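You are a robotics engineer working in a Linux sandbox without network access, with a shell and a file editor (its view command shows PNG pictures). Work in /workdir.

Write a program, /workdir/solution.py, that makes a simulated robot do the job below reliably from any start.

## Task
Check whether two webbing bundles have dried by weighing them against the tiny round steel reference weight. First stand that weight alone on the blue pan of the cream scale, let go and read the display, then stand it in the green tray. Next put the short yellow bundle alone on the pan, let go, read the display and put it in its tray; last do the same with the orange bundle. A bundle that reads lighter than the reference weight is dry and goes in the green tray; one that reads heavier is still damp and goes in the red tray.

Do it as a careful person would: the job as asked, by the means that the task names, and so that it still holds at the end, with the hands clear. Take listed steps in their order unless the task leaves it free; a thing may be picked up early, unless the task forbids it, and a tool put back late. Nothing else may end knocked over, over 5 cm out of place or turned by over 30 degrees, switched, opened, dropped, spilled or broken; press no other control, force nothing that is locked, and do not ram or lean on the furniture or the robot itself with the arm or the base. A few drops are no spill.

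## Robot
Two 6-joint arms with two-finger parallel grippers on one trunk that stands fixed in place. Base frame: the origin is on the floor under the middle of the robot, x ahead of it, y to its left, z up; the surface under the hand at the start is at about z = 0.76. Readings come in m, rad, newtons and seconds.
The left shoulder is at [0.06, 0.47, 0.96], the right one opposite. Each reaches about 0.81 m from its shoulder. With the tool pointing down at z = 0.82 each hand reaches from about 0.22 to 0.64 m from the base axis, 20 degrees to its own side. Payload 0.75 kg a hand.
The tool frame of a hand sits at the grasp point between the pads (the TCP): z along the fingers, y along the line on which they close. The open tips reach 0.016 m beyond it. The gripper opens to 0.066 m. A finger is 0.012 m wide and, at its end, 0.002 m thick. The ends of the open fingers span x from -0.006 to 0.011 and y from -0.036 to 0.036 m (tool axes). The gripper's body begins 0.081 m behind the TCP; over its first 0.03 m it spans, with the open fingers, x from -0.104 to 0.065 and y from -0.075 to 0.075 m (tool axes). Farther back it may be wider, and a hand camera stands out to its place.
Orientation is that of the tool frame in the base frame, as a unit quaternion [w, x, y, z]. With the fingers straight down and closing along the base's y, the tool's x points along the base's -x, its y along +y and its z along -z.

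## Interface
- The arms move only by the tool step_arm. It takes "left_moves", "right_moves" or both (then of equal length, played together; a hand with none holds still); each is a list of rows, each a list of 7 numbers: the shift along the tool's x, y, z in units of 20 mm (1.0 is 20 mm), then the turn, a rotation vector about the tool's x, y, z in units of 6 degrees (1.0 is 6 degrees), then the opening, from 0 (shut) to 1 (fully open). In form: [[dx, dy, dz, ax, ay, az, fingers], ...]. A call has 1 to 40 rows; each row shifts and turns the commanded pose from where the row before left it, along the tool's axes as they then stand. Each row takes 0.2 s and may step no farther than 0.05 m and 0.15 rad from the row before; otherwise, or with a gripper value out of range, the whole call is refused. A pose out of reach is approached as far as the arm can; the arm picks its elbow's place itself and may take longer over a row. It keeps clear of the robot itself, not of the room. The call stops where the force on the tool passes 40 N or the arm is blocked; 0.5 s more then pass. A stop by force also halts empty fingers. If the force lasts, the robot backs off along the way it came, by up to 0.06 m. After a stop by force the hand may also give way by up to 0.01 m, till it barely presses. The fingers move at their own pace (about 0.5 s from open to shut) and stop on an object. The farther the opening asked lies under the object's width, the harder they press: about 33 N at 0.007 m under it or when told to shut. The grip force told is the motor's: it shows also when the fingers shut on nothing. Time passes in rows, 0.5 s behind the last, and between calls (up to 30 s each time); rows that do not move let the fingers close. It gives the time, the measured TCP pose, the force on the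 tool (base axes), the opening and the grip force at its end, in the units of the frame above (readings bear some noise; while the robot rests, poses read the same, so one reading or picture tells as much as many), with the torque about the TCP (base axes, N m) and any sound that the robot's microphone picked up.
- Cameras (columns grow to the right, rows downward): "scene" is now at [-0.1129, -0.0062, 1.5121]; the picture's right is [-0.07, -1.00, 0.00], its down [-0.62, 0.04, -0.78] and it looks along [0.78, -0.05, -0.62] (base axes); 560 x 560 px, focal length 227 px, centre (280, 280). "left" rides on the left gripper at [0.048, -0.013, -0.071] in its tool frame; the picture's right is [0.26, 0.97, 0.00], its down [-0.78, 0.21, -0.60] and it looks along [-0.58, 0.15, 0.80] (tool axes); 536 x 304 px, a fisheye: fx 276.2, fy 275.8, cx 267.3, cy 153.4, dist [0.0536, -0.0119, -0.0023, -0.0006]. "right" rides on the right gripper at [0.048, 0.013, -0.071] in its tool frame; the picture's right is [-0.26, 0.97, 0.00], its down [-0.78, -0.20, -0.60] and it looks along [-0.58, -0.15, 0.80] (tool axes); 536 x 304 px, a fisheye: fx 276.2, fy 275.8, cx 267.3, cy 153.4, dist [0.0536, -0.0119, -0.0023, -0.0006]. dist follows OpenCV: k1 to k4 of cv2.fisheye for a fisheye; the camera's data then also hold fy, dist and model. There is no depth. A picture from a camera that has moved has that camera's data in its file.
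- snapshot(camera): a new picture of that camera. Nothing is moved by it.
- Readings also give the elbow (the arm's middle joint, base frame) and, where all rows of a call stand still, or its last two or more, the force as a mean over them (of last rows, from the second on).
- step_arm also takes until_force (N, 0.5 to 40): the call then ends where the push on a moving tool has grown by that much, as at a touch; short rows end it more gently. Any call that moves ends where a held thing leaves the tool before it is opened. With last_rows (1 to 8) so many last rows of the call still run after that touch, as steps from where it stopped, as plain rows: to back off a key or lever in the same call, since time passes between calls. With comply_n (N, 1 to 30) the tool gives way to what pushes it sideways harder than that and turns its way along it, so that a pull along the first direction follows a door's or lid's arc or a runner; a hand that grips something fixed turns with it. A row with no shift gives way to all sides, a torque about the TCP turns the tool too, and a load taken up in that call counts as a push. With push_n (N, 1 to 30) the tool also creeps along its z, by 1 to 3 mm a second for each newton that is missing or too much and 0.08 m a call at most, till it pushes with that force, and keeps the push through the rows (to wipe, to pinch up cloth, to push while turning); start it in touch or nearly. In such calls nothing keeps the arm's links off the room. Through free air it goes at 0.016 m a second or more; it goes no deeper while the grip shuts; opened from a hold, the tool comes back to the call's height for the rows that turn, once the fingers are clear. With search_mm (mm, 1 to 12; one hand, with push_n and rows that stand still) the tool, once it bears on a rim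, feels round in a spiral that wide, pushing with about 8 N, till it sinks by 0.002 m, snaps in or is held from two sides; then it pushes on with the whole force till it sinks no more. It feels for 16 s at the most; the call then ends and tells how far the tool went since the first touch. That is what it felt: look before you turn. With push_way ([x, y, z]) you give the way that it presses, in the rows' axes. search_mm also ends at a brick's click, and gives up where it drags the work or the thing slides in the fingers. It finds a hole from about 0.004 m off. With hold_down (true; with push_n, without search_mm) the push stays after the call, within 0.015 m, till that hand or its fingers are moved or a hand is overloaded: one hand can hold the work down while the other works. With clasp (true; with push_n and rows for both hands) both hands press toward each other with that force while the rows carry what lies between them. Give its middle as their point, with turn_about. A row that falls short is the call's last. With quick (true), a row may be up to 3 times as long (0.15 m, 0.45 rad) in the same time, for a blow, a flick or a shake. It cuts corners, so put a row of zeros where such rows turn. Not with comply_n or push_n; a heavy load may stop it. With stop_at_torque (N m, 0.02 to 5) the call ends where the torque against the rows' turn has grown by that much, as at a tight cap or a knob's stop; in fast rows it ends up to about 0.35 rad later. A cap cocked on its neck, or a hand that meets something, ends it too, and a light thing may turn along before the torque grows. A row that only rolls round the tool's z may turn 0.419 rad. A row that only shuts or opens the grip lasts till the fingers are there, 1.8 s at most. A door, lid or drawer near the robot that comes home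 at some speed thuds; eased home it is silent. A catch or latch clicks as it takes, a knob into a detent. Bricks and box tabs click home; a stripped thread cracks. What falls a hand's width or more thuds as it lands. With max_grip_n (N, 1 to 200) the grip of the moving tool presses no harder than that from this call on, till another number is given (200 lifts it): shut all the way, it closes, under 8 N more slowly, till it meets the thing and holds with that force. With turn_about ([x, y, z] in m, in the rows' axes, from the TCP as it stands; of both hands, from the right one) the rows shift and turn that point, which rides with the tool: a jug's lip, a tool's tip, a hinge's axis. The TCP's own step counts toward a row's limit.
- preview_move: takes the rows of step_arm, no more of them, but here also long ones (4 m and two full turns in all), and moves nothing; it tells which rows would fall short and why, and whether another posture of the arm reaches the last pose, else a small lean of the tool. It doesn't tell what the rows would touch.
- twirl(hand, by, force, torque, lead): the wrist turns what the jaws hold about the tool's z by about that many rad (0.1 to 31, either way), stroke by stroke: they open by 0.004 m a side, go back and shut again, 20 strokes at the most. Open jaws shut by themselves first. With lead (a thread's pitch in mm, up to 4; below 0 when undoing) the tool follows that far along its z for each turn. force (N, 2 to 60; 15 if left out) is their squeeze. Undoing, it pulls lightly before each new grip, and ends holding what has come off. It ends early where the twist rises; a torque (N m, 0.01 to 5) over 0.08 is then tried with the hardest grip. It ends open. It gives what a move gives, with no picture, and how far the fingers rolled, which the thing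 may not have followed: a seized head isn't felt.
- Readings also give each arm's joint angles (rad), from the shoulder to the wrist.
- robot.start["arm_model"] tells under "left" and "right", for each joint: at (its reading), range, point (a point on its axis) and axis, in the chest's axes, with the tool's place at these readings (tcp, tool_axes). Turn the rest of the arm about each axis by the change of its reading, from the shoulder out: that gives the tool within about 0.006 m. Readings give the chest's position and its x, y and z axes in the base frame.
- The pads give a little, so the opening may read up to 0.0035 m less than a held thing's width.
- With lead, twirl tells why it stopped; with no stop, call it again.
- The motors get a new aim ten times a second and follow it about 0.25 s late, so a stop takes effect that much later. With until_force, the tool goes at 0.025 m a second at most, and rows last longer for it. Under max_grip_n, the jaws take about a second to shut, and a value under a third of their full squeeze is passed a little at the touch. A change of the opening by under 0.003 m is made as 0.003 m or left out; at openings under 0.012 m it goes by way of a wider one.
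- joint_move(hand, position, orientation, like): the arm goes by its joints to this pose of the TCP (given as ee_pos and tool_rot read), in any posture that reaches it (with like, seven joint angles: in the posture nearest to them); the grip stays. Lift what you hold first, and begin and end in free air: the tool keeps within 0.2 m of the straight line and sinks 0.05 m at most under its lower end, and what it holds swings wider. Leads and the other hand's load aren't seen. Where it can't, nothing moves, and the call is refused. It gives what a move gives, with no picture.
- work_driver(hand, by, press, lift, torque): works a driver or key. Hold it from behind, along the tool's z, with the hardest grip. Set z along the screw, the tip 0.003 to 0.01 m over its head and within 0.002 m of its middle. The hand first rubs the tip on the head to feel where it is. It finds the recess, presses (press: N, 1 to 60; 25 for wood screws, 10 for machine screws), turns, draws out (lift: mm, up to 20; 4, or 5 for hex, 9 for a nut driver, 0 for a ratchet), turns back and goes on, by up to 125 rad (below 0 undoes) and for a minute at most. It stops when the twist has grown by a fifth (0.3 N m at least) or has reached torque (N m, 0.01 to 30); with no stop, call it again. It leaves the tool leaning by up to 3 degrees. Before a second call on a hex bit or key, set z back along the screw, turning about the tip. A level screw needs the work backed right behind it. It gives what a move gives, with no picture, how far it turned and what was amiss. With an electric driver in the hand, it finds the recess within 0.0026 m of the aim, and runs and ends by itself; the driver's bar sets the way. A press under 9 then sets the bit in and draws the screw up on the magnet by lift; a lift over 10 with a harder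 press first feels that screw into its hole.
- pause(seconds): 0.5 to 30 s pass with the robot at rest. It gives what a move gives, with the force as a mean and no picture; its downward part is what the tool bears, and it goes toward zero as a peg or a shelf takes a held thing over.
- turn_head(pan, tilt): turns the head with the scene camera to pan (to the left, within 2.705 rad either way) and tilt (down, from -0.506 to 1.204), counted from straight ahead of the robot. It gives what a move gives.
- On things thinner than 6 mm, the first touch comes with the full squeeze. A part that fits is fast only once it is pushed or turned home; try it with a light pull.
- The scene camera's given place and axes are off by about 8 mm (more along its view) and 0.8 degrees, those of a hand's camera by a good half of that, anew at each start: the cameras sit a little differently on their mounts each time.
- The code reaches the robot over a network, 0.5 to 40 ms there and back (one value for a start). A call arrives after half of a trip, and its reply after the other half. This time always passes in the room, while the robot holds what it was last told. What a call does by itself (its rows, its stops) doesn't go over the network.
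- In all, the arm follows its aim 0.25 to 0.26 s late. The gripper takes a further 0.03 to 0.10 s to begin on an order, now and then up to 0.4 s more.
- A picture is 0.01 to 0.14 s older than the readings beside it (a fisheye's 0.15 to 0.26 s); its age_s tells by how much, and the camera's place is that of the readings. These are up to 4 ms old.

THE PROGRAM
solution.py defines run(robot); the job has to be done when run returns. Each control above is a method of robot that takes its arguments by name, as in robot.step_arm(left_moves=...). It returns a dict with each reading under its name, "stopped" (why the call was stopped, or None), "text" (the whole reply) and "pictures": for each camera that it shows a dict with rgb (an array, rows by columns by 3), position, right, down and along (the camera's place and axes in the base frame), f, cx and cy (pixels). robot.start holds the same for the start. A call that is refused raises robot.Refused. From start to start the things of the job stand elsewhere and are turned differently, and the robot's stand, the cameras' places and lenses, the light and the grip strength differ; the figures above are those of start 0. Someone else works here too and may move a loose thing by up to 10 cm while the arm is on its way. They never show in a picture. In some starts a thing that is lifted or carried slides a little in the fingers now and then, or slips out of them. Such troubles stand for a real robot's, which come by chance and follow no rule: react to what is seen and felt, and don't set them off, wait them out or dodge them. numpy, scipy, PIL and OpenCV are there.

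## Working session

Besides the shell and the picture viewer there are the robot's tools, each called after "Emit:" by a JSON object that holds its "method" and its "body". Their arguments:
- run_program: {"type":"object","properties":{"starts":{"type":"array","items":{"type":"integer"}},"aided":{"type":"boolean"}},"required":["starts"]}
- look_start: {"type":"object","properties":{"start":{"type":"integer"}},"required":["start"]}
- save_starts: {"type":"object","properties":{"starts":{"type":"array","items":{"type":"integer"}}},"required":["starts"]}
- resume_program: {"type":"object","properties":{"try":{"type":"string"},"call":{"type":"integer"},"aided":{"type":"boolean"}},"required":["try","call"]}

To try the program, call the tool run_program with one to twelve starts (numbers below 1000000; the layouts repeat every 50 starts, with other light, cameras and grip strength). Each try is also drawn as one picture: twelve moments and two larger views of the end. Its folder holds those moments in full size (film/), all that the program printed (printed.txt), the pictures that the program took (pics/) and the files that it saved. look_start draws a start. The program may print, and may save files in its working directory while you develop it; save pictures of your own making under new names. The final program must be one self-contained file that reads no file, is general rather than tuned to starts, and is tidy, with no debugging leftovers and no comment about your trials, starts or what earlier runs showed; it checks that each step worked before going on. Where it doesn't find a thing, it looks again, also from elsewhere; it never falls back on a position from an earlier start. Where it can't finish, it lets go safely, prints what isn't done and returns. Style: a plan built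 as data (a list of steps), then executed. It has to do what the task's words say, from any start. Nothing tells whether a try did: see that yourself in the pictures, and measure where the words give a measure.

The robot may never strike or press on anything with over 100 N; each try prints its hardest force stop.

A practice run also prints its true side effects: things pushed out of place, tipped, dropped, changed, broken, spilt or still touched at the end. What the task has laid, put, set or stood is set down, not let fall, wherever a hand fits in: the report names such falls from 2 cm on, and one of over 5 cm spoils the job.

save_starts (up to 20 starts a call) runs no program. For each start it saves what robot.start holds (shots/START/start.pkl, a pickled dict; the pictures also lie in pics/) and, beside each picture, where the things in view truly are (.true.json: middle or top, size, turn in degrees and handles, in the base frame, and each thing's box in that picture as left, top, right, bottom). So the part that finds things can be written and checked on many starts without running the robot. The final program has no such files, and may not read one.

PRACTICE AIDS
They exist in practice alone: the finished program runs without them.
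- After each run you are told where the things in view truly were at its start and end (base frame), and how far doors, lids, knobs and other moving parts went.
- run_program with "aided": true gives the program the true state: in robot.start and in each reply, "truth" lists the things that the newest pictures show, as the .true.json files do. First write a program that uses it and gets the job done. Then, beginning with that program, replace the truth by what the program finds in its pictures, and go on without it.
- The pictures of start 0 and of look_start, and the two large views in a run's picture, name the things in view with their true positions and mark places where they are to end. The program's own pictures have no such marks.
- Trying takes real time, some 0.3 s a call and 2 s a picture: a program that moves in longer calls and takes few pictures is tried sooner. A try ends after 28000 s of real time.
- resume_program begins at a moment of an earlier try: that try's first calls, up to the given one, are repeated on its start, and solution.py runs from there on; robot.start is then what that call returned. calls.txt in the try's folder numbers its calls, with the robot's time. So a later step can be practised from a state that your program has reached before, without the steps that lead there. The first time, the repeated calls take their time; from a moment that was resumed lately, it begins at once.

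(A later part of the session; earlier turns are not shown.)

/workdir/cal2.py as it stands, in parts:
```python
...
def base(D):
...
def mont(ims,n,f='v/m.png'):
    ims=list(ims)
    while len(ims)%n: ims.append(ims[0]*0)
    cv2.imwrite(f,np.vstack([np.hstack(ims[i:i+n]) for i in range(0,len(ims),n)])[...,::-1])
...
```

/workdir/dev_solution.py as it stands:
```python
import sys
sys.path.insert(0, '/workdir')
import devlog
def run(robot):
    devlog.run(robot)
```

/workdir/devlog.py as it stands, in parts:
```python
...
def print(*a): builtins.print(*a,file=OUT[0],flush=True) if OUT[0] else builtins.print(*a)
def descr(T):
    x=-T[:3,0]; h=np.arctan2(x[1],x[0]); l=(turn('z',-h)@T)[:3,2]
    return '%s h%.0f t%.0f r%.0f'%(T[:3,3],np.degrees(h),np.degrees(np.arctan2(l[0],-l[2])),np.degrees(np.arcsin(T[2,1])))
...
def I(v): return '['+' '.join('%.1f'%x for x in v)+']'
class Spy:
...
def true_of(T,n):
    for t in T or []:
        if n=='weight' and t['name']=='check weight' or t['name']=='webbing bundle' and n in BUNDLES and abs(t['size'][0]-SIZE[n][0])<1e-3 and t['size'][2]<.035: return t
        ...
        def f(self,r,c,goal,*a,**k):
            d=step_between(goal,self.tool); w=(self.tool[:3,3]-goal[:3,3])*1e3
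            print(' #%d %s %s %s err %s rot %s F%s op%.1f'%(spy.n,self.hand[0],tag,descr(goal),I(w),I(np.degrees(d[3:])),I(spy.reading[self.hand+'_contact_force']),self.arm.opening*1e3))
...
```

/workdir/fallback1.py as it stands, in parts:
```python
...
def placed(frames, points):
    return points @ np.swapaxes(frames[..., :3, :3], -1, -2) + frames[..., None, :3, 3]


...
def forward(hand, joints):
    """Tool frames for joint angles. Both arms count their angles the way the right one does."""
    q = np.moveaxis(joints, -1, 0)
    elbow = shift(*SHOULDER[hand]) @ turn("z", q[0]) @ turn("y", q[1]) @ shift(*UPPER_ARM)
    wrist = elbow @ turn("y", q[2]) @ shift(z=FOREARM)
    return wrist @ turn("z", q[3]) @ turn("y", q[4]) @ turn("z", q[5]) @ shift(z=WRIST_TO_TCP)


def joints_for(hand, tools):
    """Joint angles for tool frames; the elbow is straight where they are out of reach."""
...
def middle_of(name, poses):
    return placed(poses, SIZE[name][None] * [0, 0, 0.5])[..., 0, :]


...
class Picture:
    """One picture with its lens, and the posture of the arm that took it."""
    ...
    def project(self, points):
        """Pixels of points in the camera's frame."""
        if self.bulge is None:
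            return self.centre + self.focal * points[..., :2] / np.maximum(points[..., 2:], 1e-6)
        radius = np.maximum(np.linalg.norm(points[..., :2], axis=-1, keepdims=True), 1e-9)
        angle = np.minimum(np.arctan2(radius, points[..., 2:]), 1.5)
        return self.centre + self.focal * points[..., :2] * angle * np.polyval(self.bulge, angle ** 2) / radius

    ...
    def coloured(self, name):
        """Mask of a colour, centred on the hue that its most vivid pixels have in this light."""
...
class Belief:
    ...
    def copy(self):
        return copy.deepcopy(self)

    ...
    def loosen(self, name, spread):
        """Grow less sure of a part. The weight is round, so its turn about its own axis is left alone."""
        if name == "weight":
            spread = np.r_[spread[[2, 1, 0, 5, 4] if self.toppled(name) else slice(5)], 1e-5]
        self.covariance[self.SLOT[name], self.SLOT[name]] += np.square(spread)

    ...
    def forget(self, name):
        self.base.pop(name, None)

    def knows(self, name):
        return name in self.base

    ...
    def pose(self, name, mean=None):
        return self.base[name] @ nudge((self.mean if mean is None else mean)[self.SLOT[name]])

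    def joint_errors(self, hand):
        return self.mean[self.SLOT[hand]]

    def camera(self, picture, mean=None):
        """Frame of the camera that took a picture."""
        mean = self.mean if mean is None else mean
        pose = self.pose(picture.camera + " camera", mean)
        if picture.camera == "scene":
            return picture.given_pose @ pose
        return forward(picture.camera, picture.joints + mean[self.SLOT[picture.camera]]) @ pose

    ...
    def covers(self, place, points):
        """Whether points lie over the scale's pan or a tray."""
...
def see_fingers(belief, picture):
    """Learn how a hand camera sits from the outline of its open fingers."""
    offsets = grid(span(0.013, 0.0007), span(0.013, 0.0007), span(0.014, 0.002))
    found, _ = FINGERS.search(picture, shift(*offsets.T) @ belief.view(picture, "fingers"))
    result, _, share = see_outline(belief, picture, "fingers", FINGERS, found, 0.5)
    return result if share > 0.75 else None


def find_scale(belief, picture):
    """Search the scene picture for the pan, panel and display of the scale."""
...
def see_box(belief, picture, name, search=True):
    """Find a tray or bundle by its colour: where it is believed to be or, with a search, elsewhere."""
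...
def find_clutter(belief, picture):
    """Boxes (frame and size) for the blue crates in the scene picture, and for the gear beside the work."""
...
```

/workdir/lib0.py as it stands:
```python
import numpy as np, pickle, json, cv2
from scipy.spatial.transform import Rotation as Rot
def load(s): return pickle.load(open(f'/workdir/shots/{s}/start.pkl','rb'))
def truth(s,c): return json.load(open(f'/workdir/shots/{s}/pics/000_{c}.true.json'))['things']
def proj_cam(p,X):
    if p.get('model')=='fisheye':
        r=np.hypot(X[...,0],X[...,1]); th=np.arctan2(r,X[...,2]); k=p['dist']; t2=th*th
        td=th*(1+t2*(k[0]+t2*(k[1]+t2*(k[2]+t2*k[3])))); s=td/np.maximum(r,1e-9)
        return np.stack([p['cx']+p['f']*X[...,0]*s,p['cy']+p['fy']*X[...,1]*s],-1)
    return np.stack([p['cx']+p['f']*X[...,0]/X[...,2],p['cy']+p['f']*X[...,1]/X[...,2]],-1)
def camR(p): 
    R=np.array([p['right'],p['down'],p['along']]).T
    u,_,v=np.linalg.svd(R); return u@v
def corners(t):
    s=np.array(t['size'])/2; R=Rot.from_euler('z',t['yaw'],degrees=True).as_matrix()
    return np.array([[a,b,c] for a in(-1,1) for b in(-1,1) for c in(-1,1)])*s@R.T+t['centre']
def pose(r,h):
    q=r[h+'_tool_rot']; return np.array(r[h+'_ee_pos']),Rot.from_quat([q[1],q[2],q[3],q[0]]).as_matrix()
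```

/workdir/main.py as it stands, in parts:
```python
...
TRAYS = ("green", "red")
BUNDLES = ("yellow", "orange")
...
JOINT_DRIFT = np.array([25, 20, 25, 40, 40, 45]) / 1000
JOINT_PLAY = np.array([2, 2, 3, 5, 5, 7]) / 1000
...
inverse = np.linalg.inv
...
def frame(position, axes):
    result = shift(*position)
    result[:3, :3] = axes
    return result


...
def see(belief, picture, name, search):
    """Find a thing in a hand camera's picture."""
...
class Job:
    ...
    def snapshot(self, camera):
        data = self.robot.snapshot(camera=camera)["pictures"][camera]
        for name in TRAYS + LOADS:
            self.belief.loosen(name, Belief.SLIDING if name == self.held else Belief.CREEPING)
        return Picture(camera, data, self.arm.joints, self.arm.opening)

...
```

View /workdir/v/m.png

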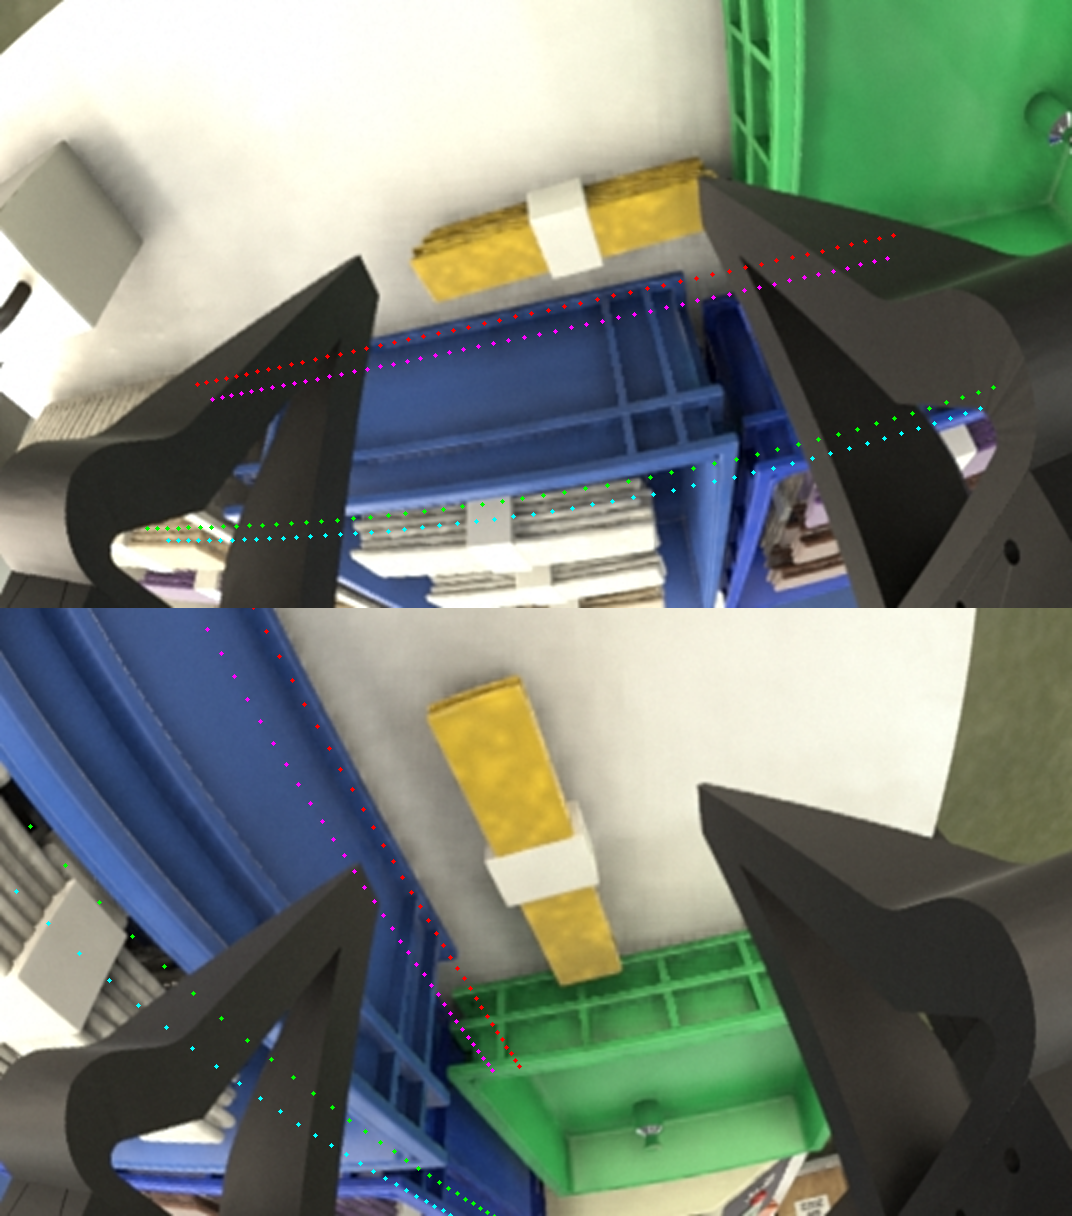

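```bash
cd /workdir && cat > t_c2.py <<'E'
from cal2 import *
import glob,sys
ims=[]
for run in sys.argv[1:]:
    L=pickle.load(open(sorted(glob.glob(f'runs/*{run}'))[-1]+'/log.pkl','rb')); p=L[0]['p']; b=L[1]['b0']
    c=p.project(placed(inverse(b.camera(p)),np.array([[.55,-.45,.76]])))[0].astype(int); z=4
    blue=p.coloured('blue'); im=p.rgb.copy(); im2=im.copy(); im2[blue>0]=(255,0,255)
    cr=lambda a:cv2.resize(a[c[1]-45:c[1]+30,c[0]-75:c[0]+75],None,fx=z,fy=z,interpolation=cv2.INTER_NEAREST)
    ims+=[cr(im),cr(im2)]
mont(ims,2)
E
python t_c2.py 014_start1010 011_start14 012_start33
```

```text
(no output)
```

View /workdir/v/m.png

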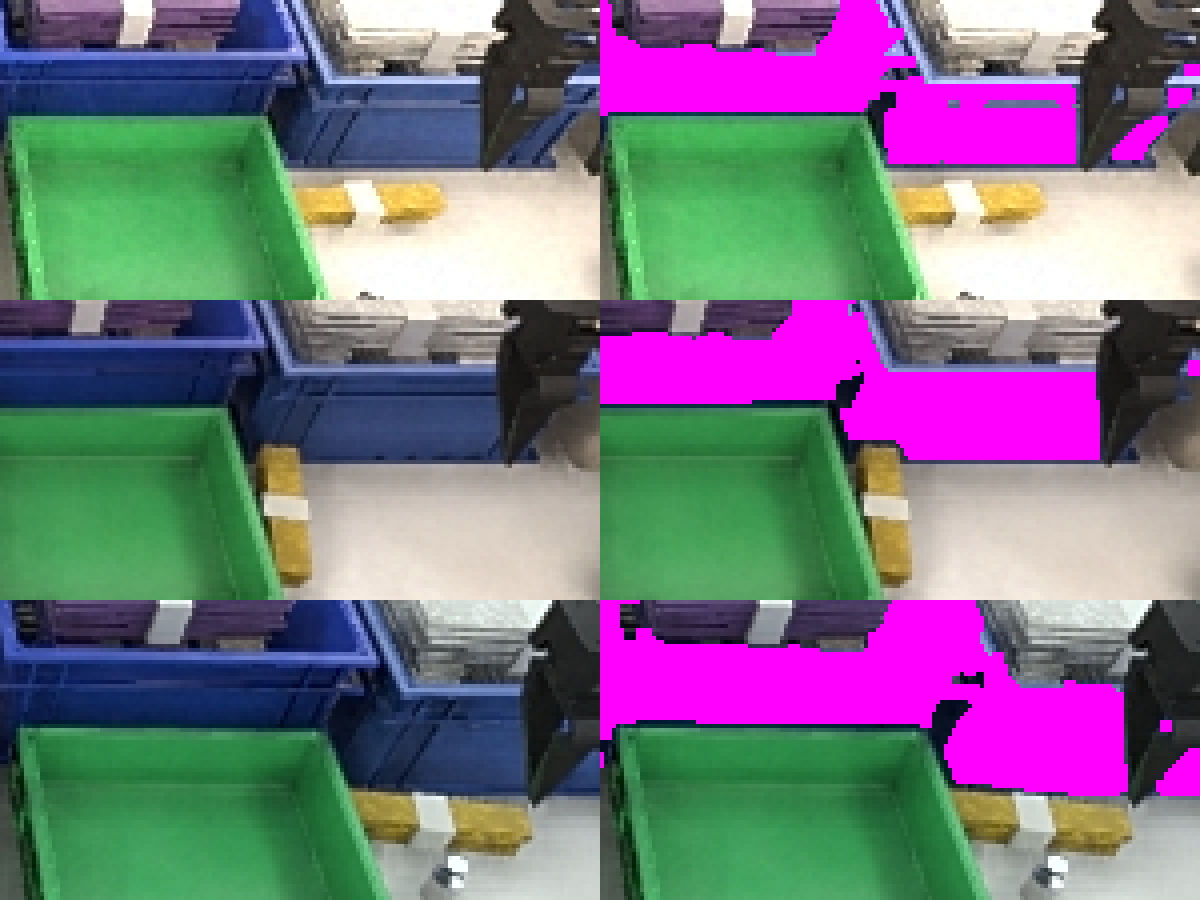

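```bash
cd /workdir && cat > solution.py <<'E'
import sys
sys.path.insert(0, '/workdir')
import devlog, pickle
from main import *
def run(robot):
    r=robot.pause(seconds=0.5); s=robot.snapshot(camera='left')
    print(devlog.descr(frame(r['left_ee_pos'],Rotation.from_quat(np.roll(r['left_tool_rot'],-1)).as_matrix())), r['left_contact_force'])
    for t in s['truth']: print(t)
E
```

```text
(no output)
```

Emit:
{"method": "resume_program", "body": {"try": "runs/013_start1010", "call": 340, "aided": true}}

```text
start 1010: the program ran to its end; ended at 593 s after 2 calls; force stops 0; side effects: webbing bundle is still touched; picture: runs/015_start1010/film.png
truly, at the start (base frame, m): check weight middle [0.368, -0.468, 0.78], turned 126.0 degrees; counting scale pan top [0.58, 0.043, 0.864], turned -90.0 degrees; green pass tray top [0.45, -0.28, 0.764], turned 90.0 degrees; webbing bundle middle [0.493, -0.5, 0.772], turned 93.0 degrees; webbing bundle middle [0.352, 0.334, 0.775], turned -95.0 degrees; red reject tray top [0.52, 0.33, 0.764], turned 90.0 degrees; counting scale tare button middle [0.383, -0.047, 0.829], slid to -0.0 (shut 0.0, open 0.004); counting scale middle [0.525, 0.043, 0.812], turned -90.0 degrees; pass tray middle [0.45, -0.28, 0.79], turned 90.0 degrees; reject tray middle [0.52, 0.33, 0.79], turned 90.0 degrees; webbing bundle middle [0.679, -0.28, 0.864], turned 92.0 degrees
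truly, at the end (base frame, m): check weight middle [0.468, -0.208, 0.784], turned 170.0 degrees; counting scale pan top [0.58, 0.043, 0.864], turned -90.0 degrees; green pass tray top [0.451, -0.279, 0.764], turned 90.0 degrees; webbing bundle middle [0.437, -0.268, 0.776], turned 133.0 degrees; webbing bundle middle [0.531, 0.37, 0.871], turned 92.0 degrees; red reject tray top [0.52, 0.33, 0.764], turned 90.0 degrees; reject tray middle [0.52, 0.33, 0.79], turned 90.0 degrees; counting scale middle [0.525, 0.043, 0.812], turned -90.0 degrees; pass tray middle [0.451, -0.279, 0.79], turned 90.0 degrees
truly, parts that move: counting scale tare button slides from 0 (shut) to 4 (open) mm: -0 at the start, -0 to -0 on the way, -0 at the end
[0.532 0.376 0.883] h-88 t24 r0 [2.4, 0.1, 4.6]
{'name': 'check weight', 'centre': [0.468, -0.208, 0.784], 'size': [0.024, 0.024, 0.04], 'yaw': 170.0, 'tilt': 0, 'foot_top_z': [0.764, 0.804]}
{'name': 'counting scale pan', 'top': [0.58, 0.043, 0.864], 'size': [0.26, 0.22], 'yaw': -90.0}
{'name': 'green pass tray', 'top': [0.451, -0.279, 0.764], 'size': [0.204, 0.184], 'yaw': 90.0}
{'name': 'webbing bundle', 'centre': [0.437, -0.268, 0.776], 'size': [0.154, 0.04, 0.025], 'yaw': 133.0, 'tilt': 0, 'foot_top_z': [0.764, 0.789]}
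{'name': 'webbing bundle', 'centre': [0.531, 0.37, 0.871], 'size': [0.19, 0.06, 0.03], 'yaw': 92.0, 'tilt': 3, 'foot_top_z': [0.852, 0.891]}
{'name': 'red reject tray', 'top': [0.52, 0.33, 0.764], 'size': [0.204, 0.184], 'yaw': 90.0}
{'name': 'reject tray', 'centre': [0.52, 0.33, 0.79], 'size': [0.244, 0.224, 0.06], 'yaw': 90.0, 'tilt': 0, 'foot_top_z': [0.76, 0.82]}
{'name': 'counting scale', 'centre': [0.525, 0.043, 0.812], 'size': [0.31, 0.38, 0.104], 'yaw': -90.0, 'tilt': 0, 'foot_top_z': [0.76, 0.864]}
{'name': 'pass tray', 'centre': [0.451, -0.279, 0.79], 'size': [0.244, 0.224, 0.06], 'yaw': 90.0, 'tilt': 0, 'foot_top_z': [0.76, 0.82]}
```

```bash
cd /workdir && cp dev_solution.py solution.py && cat > t_hover.py <<'E'
from cal2 import *
import glob,sys
from devlog import true_of,I,descr
def rel(b,p,n,tray,mean=None):
    m=b.mean if mean is None else mean
    T=forward(p.camera,p.joints+m[b.SLOT[p.camera]])@b.pose(n,m)
    return middle_of(n,T)-b.pose(tray,m)[:3,3]
def sig(b,p,n,tray):
    J=np.array([rel(b,p,n,tray,b.mean+1e-5*e)-rel(b,p,n,tray) for e in np.eye(len(b.mean))]).T/1e-5
    return np.sqrt(np.diag(J@b.covariance@J.T))
for run in sorted(sum([glob.glob(f'runs/{a}*') for a in sys.argv[1:]],[])):
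  try: L=pickle.load(open(run+'/log.pkl','rb'))
  except: continue
  for i,e in enumerate(L):
    n=e['held']; p=e['p']
    if not n or e['name']!=n or not e['truth'] or n=='weight': continue
    b0,b=e['b0'],e['b']; T=forward(p.camera,p.joints)
    tray=[t for t in TRAYS if b0.covers(t,T[:3,3])]
    if not tray: continue
    tray=tray[0]; t=true_of(e['truth'],n); tt=[x for x in e['truth'] if x['name'].startswith(tray)]
    if not t or not tt: continue
    true=np.array(t['centre'])-np.r_[tt[0]['top'][:2],.76]
    print(run[5:],i,n[:3],descr(T)[20:],'ok' if see_box(b0,p,tray,False) else 'NO','prior',I((rel(b0,p,n,tray)-true)*1e3),I(sig(b0,p,n,tray)*1e3),'post',I((rel(b,p,n,tray)-true)*1e3),I(sig(b,p,n,tray)*1e3),'true',I(true[:2]*1e3))
E
python t_hover.py 011 012 014
```

```text
011_start14 67 yel 2] h118 t40 r5 ok prior [-5.9 5.2 4.0] [18.8 18.2 17.0] post [-6.4 5.2 4.0] [17.8 18.0 16.0] true [-22.0 8.0]
011_start14 88 ora h-91 t17 r-1 ok prior [-6.4 -7.8 6.1] [13.8 15.1 11.8] post [-6.6 -6.6 3.1] [13.8 14.4 10.6] true [21.0 8.0]
011_start20 47 yel 1] h116 t36 r5 ok prior [2.9 2.4 5.2] [19.1 17.4 15.9] post [0.9 1.3 0.1] [8.4 8.7 3.3] true [-28.0 12.0]
011_start20 68 ora h-92 t18 r1 ok prior [-2.6 4.1 1.5] [13.4 13.5 12.1] post [-2.6 4.1 1.6] [13.3 12.8 10.8] true [16.0 -4.0]
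011_start27 46 yel 6] h118 t29 r4 ok prior [4.7 3.7 1.4] [7.0 7.6 5.1] post [4.7 4.9 1.6] [6.6 6.5 2.8] true [-30.0 10.0]
011_start27 67 ora h-104 t33 r18 NO prior [203.0 329.2 -29.8] [23.1 28.7 17.4] post [203.0 329.2 -29.8] [23.0 28.5 16.4] true [-189.0 -326.0]
011_start9 43 yel  ] h116 t33 r6 ok prior [0.2 1.1 0.3] [6.0 8.5 5.1] post [0.1 2.2 0.7] [3.6 7.4 2.6] true [-26.0 13.0]
011_start9 64 ora h-90 t28 r1 ok prior [-10.4 -1.1 -0.2] [14.0 14.9 12.4] post [-10.3 -1.0 -0.2] [13.9 14.4 11.1] true [24.0 1.0]
012_start12 52 yel 7] h-9 t15 r-10 ok prior [7.1 4.8 19.7] [16.8 15.7 15.0] post [7.8 6.9 20.2] [9.8 7.1 5.9] true [-4.0 -48.0]
012_start12 70 ora h-88 t32 r-0 ok prior [-9.3 -1.0 0.9] [12.9 14.5 12.5] post [-4.1 3.6 -0.9] [11.0 12.1 11.9] true [37.0 1.0]
012_start28 69 yel  ] h52 t23 r9 ok prior [2.5 -1.2 1.9] [18.2 16.5 16.0] post [0.9 -2.4 1.7] [4.4 5.9 2.9] true [12.0 17.0]
012_start28 105 ora h-86 t38 r-2 ok prior [2.2 -4.6 5.6] [16.8 18.5 17.1] post [0.1 -5.8 2.8] [9.4 14.3 11.2] true [11.0 6.0]
012_start30 41 yel 1] h-42 t33 r3 ok prior [-0.5 -1.6 0.4] [14.0 13.8 14.3] post [0.2 -3.1 0.5] [7.4 7.4 4.1] true [14.0 -25.0]
012_start30 59 ora h-91 t27 r1 ok prior [-8.8 -1.9 4.7] [12.2 13.4 10.5] post [-3.9 3.7 2.3] [9.2 11.7 10.2] true [23.0 1.0]
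012_start33 69 yel  ] h-29 t17 r-10 ok prior [7.0 1.3 1.9] [16.5 16.3 15.3] post [2.9 1.7 1.2] [4.6 7.1 2.9] true [5.0 -45.0]
012_start33 88 ora h-90 t34 r-2 ok prior [-6.2 -12.5 12.6] [16.1 19.0 16.2] post [-0.7 1.1 4.5] [13.5 15.3 14.9] true [34.0 12.0]
012_start41 54 yel 1] h120 t39 r-1 ok prior [-4.3 -4.2 1.0] [18.1 15.5 15.3] post [0.3 -3.2 0.7] [3.7 7.1 1.9] true [-36.0 33.0]
012_start41 72 ora h-87 t19 r0 ok prior [-6.8 -3.5 -0.8] [12.3 13.8 10.2] post [-1.9 -0.0 -0.6] [8.5 12.3 9.8] true [20.0 3.0]
012_start5 41 yel 4] h115 t31 r5 ok prior [1.5 0.5 3.3] [17.5 16.9 14.6] post [0.5 0.9 0.9] [3.5 7.9 2.5] true [-30.0 12.0]
012_start5 62 ora h-85 t43 r-3 ok prior [-0.7 -0.1 -0.2] [15.3 17.2 14.7] post [2.8 -1.5 2.1] [8.1 13.9 9.3] true [27.0 0.0]
014_start1006 50 yel 6] h142 t40 r-5 ok prior [-2.6 1.3 3.2] [17.6 17.3 14.7] post [2.1 1.7 0.9] [9.7 13.1 5.1] true [-9.0 12.0]
014_start1006 68 ora h-86 t39 r0 ok prior [-2.0 -3.4 4.0] [15.4 16.8 14.6] post [0.2 1.3 1.3] [8.1 13.3 9.6] true [16.0 4.0]
014_start1010 54 yel 7] h-12 t21 r-6 ok prior [1.5 -1.2 3.2] [16.9 17.0 15.2] post [0.3 0.5 2.0] [8.8 7.7 5.3] true [-2.0 -42.0]
014_start1010 72 ora h-89 t32 r0 ok prior [-4.5 -3.4 -0.3] [15.9 18.7 15.3] post [-1.7 -5.2 0.8] [8.0 13.2 10.6] true [18.0 4.0]
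```

```bash
cd /workdir && cat > t_replay.py <<'E'
from cal2 import *
import json,glob
from devlog import I,descr
d='runs/013_start1010/pics/'
def data(n):
    j=json.load(open(d+n+'.json')); j['rgb']=cv2.imread(d+n+'.png')[...,::-1]; return j
L=pickle.load(open('runs/014_start1010/log.pkl','rb')); mount=L[0]['b0'].base['left camera']
def pic(n,op=.066):
    if 'scene' in n: return Picture('scene',data(n))
    p=Picture('left',data(n)); p.joints=joints_for('left',p.given_pose@inverse(mount)); p.opening=op; return p
b=L[0]['b0'].copy()
p=pic('006_scene'); b=find_scale(b,p)
for n in TRAYS+BUNDLES: b=see_box(b,p,n) or b
b.clutter=find_clutter(b,p); b.forget('yellow')
def st(t): print(t,{n:I(b.pose(n)[:2,3]*1e3) for n in ('scale','red','orange') if b.knows(n)},I(b.joint_errors('left')*1e3))
st('head'); p=pic('008_left'); b=see_fingers(b,p); b=see_box(b,p,'red'); st('008'); last=p.joints
print(sorted(f[len(d):-4] for f in glob.glob(d+'*left.png')))
import sys
def go(p):
    global last
    t=np.abs(p.joints-last); last=p.joints; b.loosen('left',JOINT_PLAY+JOINT_DRIFT*np.minimum(t+.15*t.sum(),1.2))
for n in sorted(f[len(d):-4] for f in glob.glob(d+'*left.png'))[2:]:
    k=int(n[:3])
    if k>384: break
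    p=pic(n); go(p); r=see_box(b,p,'red',False)
    if r: b=r
    r2=see(b,p,'scale',False) if 361<=k<=363 else None
    if r2: b=r2
    st((n,bool(r),bool(r2),descr(forward('left',p.joints))))
E
python t_replay.py
```

```text
head {'scale': '[543.7 53.2]', 'red': '[538.9 347.8]', 'orange': '[369.7 343.5]'} [0.0 0.0 0.0 0.0 0.0 0.0]
008 {'scale': '[535.1 49.5]', 'red': '[527.7 342.5]', 'orange': '[359.8 338.9]'} [18.2 2.8 -7.9 43.4 -1.7 28.3]
['000_left', '008_left', '128_left', '140_left', '150_left', '249_left', '251_left', '326_left', '328_left', '331_left', '333_left', '335_left', '340_left', '342_left', '358_left', '361_left', '363_left', '365_left', '367_left', '369_left', '372_left', '374_left', '376_left', '381_left', '384_left', '389_left', '391_left', '406_left', '413_left', '415_left', '417_left', '419_left', '421_left', '426_left', '428_left', '436_left', '442_left', '444_left', '446_left', '452_left', '454_left', '456_left', '462_left', '468_left', '470_left', '472_left', '474_left', '476_left', '478_left', '480_left', '482_left', '485_left', '487_left', '489_left', '491_left', '493_left', '495_left', '497_left', '524_left', '527_left', '529_left', '531_left', '537_left', '539_left', '545_left', '547_left', '549_left', '551_left', '553_left']
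('128_left', True, False, '[0.182 0.388 0.956] h-14 t-10 r-2') {'scale': '[535.1 48.8]', 'red': '[527.1 341.4]', 'orange': '[359.3 337.7]'} [13.2 0.7 -7.1 55.3 5.5 6.2]
('140_left', True, False, '[0.24  0.171 0.931] h-44 t10 r-3') {'scale': '[536.3 48.6]', 'red': '[528.5 341.2]', 'orange': '[360.6 337.4]'} [7.1 -11.8 -1.0 53.9 25.0 -22.2]
('150_left', True, False, '[0.355 0.147 1.038] h-49 t13 r-4') {'scale': '[536.1 47.5]', 'red': '[527.9 339.7]', 'orange': '[360.1 336.1]'} [1.1 -21.1 2.6 41.2 25.1 9.8]
('249_left', False, False, '[0.525 0.12  0.951] h-89 t33 r1') {'scale': '[536.1 47.5]', 'red': '[527.9 339.7]', 'orange': '[360.1 336.1]'} [1.1 -21.1 2.6 41.2 25.1 9.8]
('251_left', False, False, '[0.526 0.12  0.952] h-89 t33 r1') {'scale': '[536.1 47.5]', 'red': '[527.9 339.7]', 'orange': '[360.1 336.1]'} [1.1 -21.1 2.6 41.2 25.1 9.8]
('326_left', True, False, '[0.343 0.25  0.908] h75 t7 r0') {'scale': '[536.1 47.5]', 'red': '[527.9 339.7]', 'orange': '[360.1 336.1]'} [1.7 -23.8 -11.6 32.8 12.8 12.7]
('328_left', True, False, '[0.343 0.25  0.908] h75 t7 r0') {'scale': '[536.1 47.5]', 'red': '[527.9 339.7]', 'orange': '[360.1 336.1]'} [4.2 -23.8 -13.7 30.0 15.5 17.2]
('331_left', True, False, '[0.35  0.299 0.869] h89 t16 r-3') {'scale': '[536.0 47.4]', 'red': '[527.8 339.7]', 'orange': '[360.0 336.0]'} [1.1 -20.8 -16.2 30.2 12.0 8.4]
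('333_left', True, False, '[0.351 0.324 0.835] h88 t16 r-2') {'scale': '[536.1 47.5]', 'red': '[527.9 339.8]', 'orange': '[360.2 336.1]'} [-3.6 -16.6 -14.2 34.1 8.7 1.3]
('335_left', True, False, '[0.348 0.322 0.818] h88 t17 r-2') {'scale': '[536.2 47.4]', 'red': '[528.1 339.7]', 'orange': '[360.3 336.0]'} [-4.5 -13.8 -14.8 34.4 9.2 1.2]
('340_left', True, False, '[0.347 0.321 0.817] h88 t17 r-2') {'scale': '[536.3 47.4]', 'red': '[528.2 339.7]', 'orange': '[360.3 336.0]'} [-5.1 -13.5 -14.2 34.2 8.3 2.7]
('342_left', False, False, '[0.562 0.124 0.947] h-0 t16 r-7') {'scale': '[536.3 47.4]', 'red': '[528.2 339.7]', 'orange': '[360.3 336.0]'} [-5.1 -13.5 -14.2 34.2 8.3 2.7]
('358_left', True, False, '[0.565 0.127 0.933] h1 t16 r-5') {'scale': '[535.0 47.9]', 'red': '[526.2 340.0]', 'orange': '[358.5 336.2]'} [-61.1 5.2 -31.4 18.4 -48.2 -12.4]
('361_left', True, True, '[0.357 0.106 0.939] h-45 t11 r-3') {'scale': '[532.1 50.4]', 'red': '[525.0 344.9]', 'orange': '[356.3 339.5]'} [6.0 -19.2 16.6 30.5 -4.6 25.6]
('363_left', True, True, '[0.357 0.106 0.938] h-45 t11 r-3') {'scale': '[532.2 50.6]', 'red': '[525.2 345.4]', 'orange': '[356.4 340.0]'} [8.8 -21.0 17.5 27.9 -3.9 30.1]
('365_left', True, False, '[0.477 0.13  1.012] h-15 t11 r-3') {'scale': '[529.1 53.3]', 'red': '[524.3 351.7]', 'orange': '[354.3 344.1]'} [-29.5 -31.5 -28.1 36.4 49.2 -33.3]
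('367_left', True, False, '[0.477 0.13  1.012] h-15 t11 r-3') {'scale': '[528.4 54.0]', 'red': '[524.1 353.0]', 'orange': '[353.7 345.0]'} [-38.6 -31.9 -36.4 44.5 59.3 -49.8]
('369_left', True, False, '[0.478 0.13  1.012] h-15 t11 r-3') {'scale': '[528.1 54.2]', 'red': '[523.9 353.5]', 'orange': '[353.5 345.3]'} [-42.6 -30.9 -38.6 49.0 61.2 -57.1]
('372_left', True, False, '[0.547 0.138 0.972] h-2 t19 r-5') {'scale': '[527.6 54.3]', 'red': '[523.4 353.7]', 'orange': '[352.9 345.3]'} [-50.7 -31.7 -35.0 47.9 48.1 -58.1]
('374_left', False, False, '[0.577 0.129 0.941] h-1 t19 r-4') {'scale': '[527.6 54.3]', 'red': '[523.4 353.7]', 'orange': '[352.9 345.3]'} [-50.7 -31.7 -35.0 47.9 48.1 -58.1]
('376_left', False, False, '[0.574 0.128 0.92 ] h-1 t19 r-4') {'scale': '[527.6 54.3]', 'red': '[523.4 353.7]', 'orange': '[352.9 345.3]'} [-50.7 -31.7 -35.0 47.9 48.1 -58.1]
('381_left', False, False, '[0.572 0.128 0.918] h-1 t19 r-3') {'scale': '[527.6 54.3]', 'red': '[523.4 353.7]', 'orange': '[352.9 345.3]'} [-50.7 -31.7 -35.0 47.9 48.1 -58.1]
('384_left', False, False, '[0.533 0.375 0.884] h-88 t24 r0') {'scale': '[527.6 54.3]', 'red': '[523.4 353.7]', 'orange': '[352.9 345.3]'} [-50.7 -31.7 -35.0 47.9 48.1 -58.1]
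```

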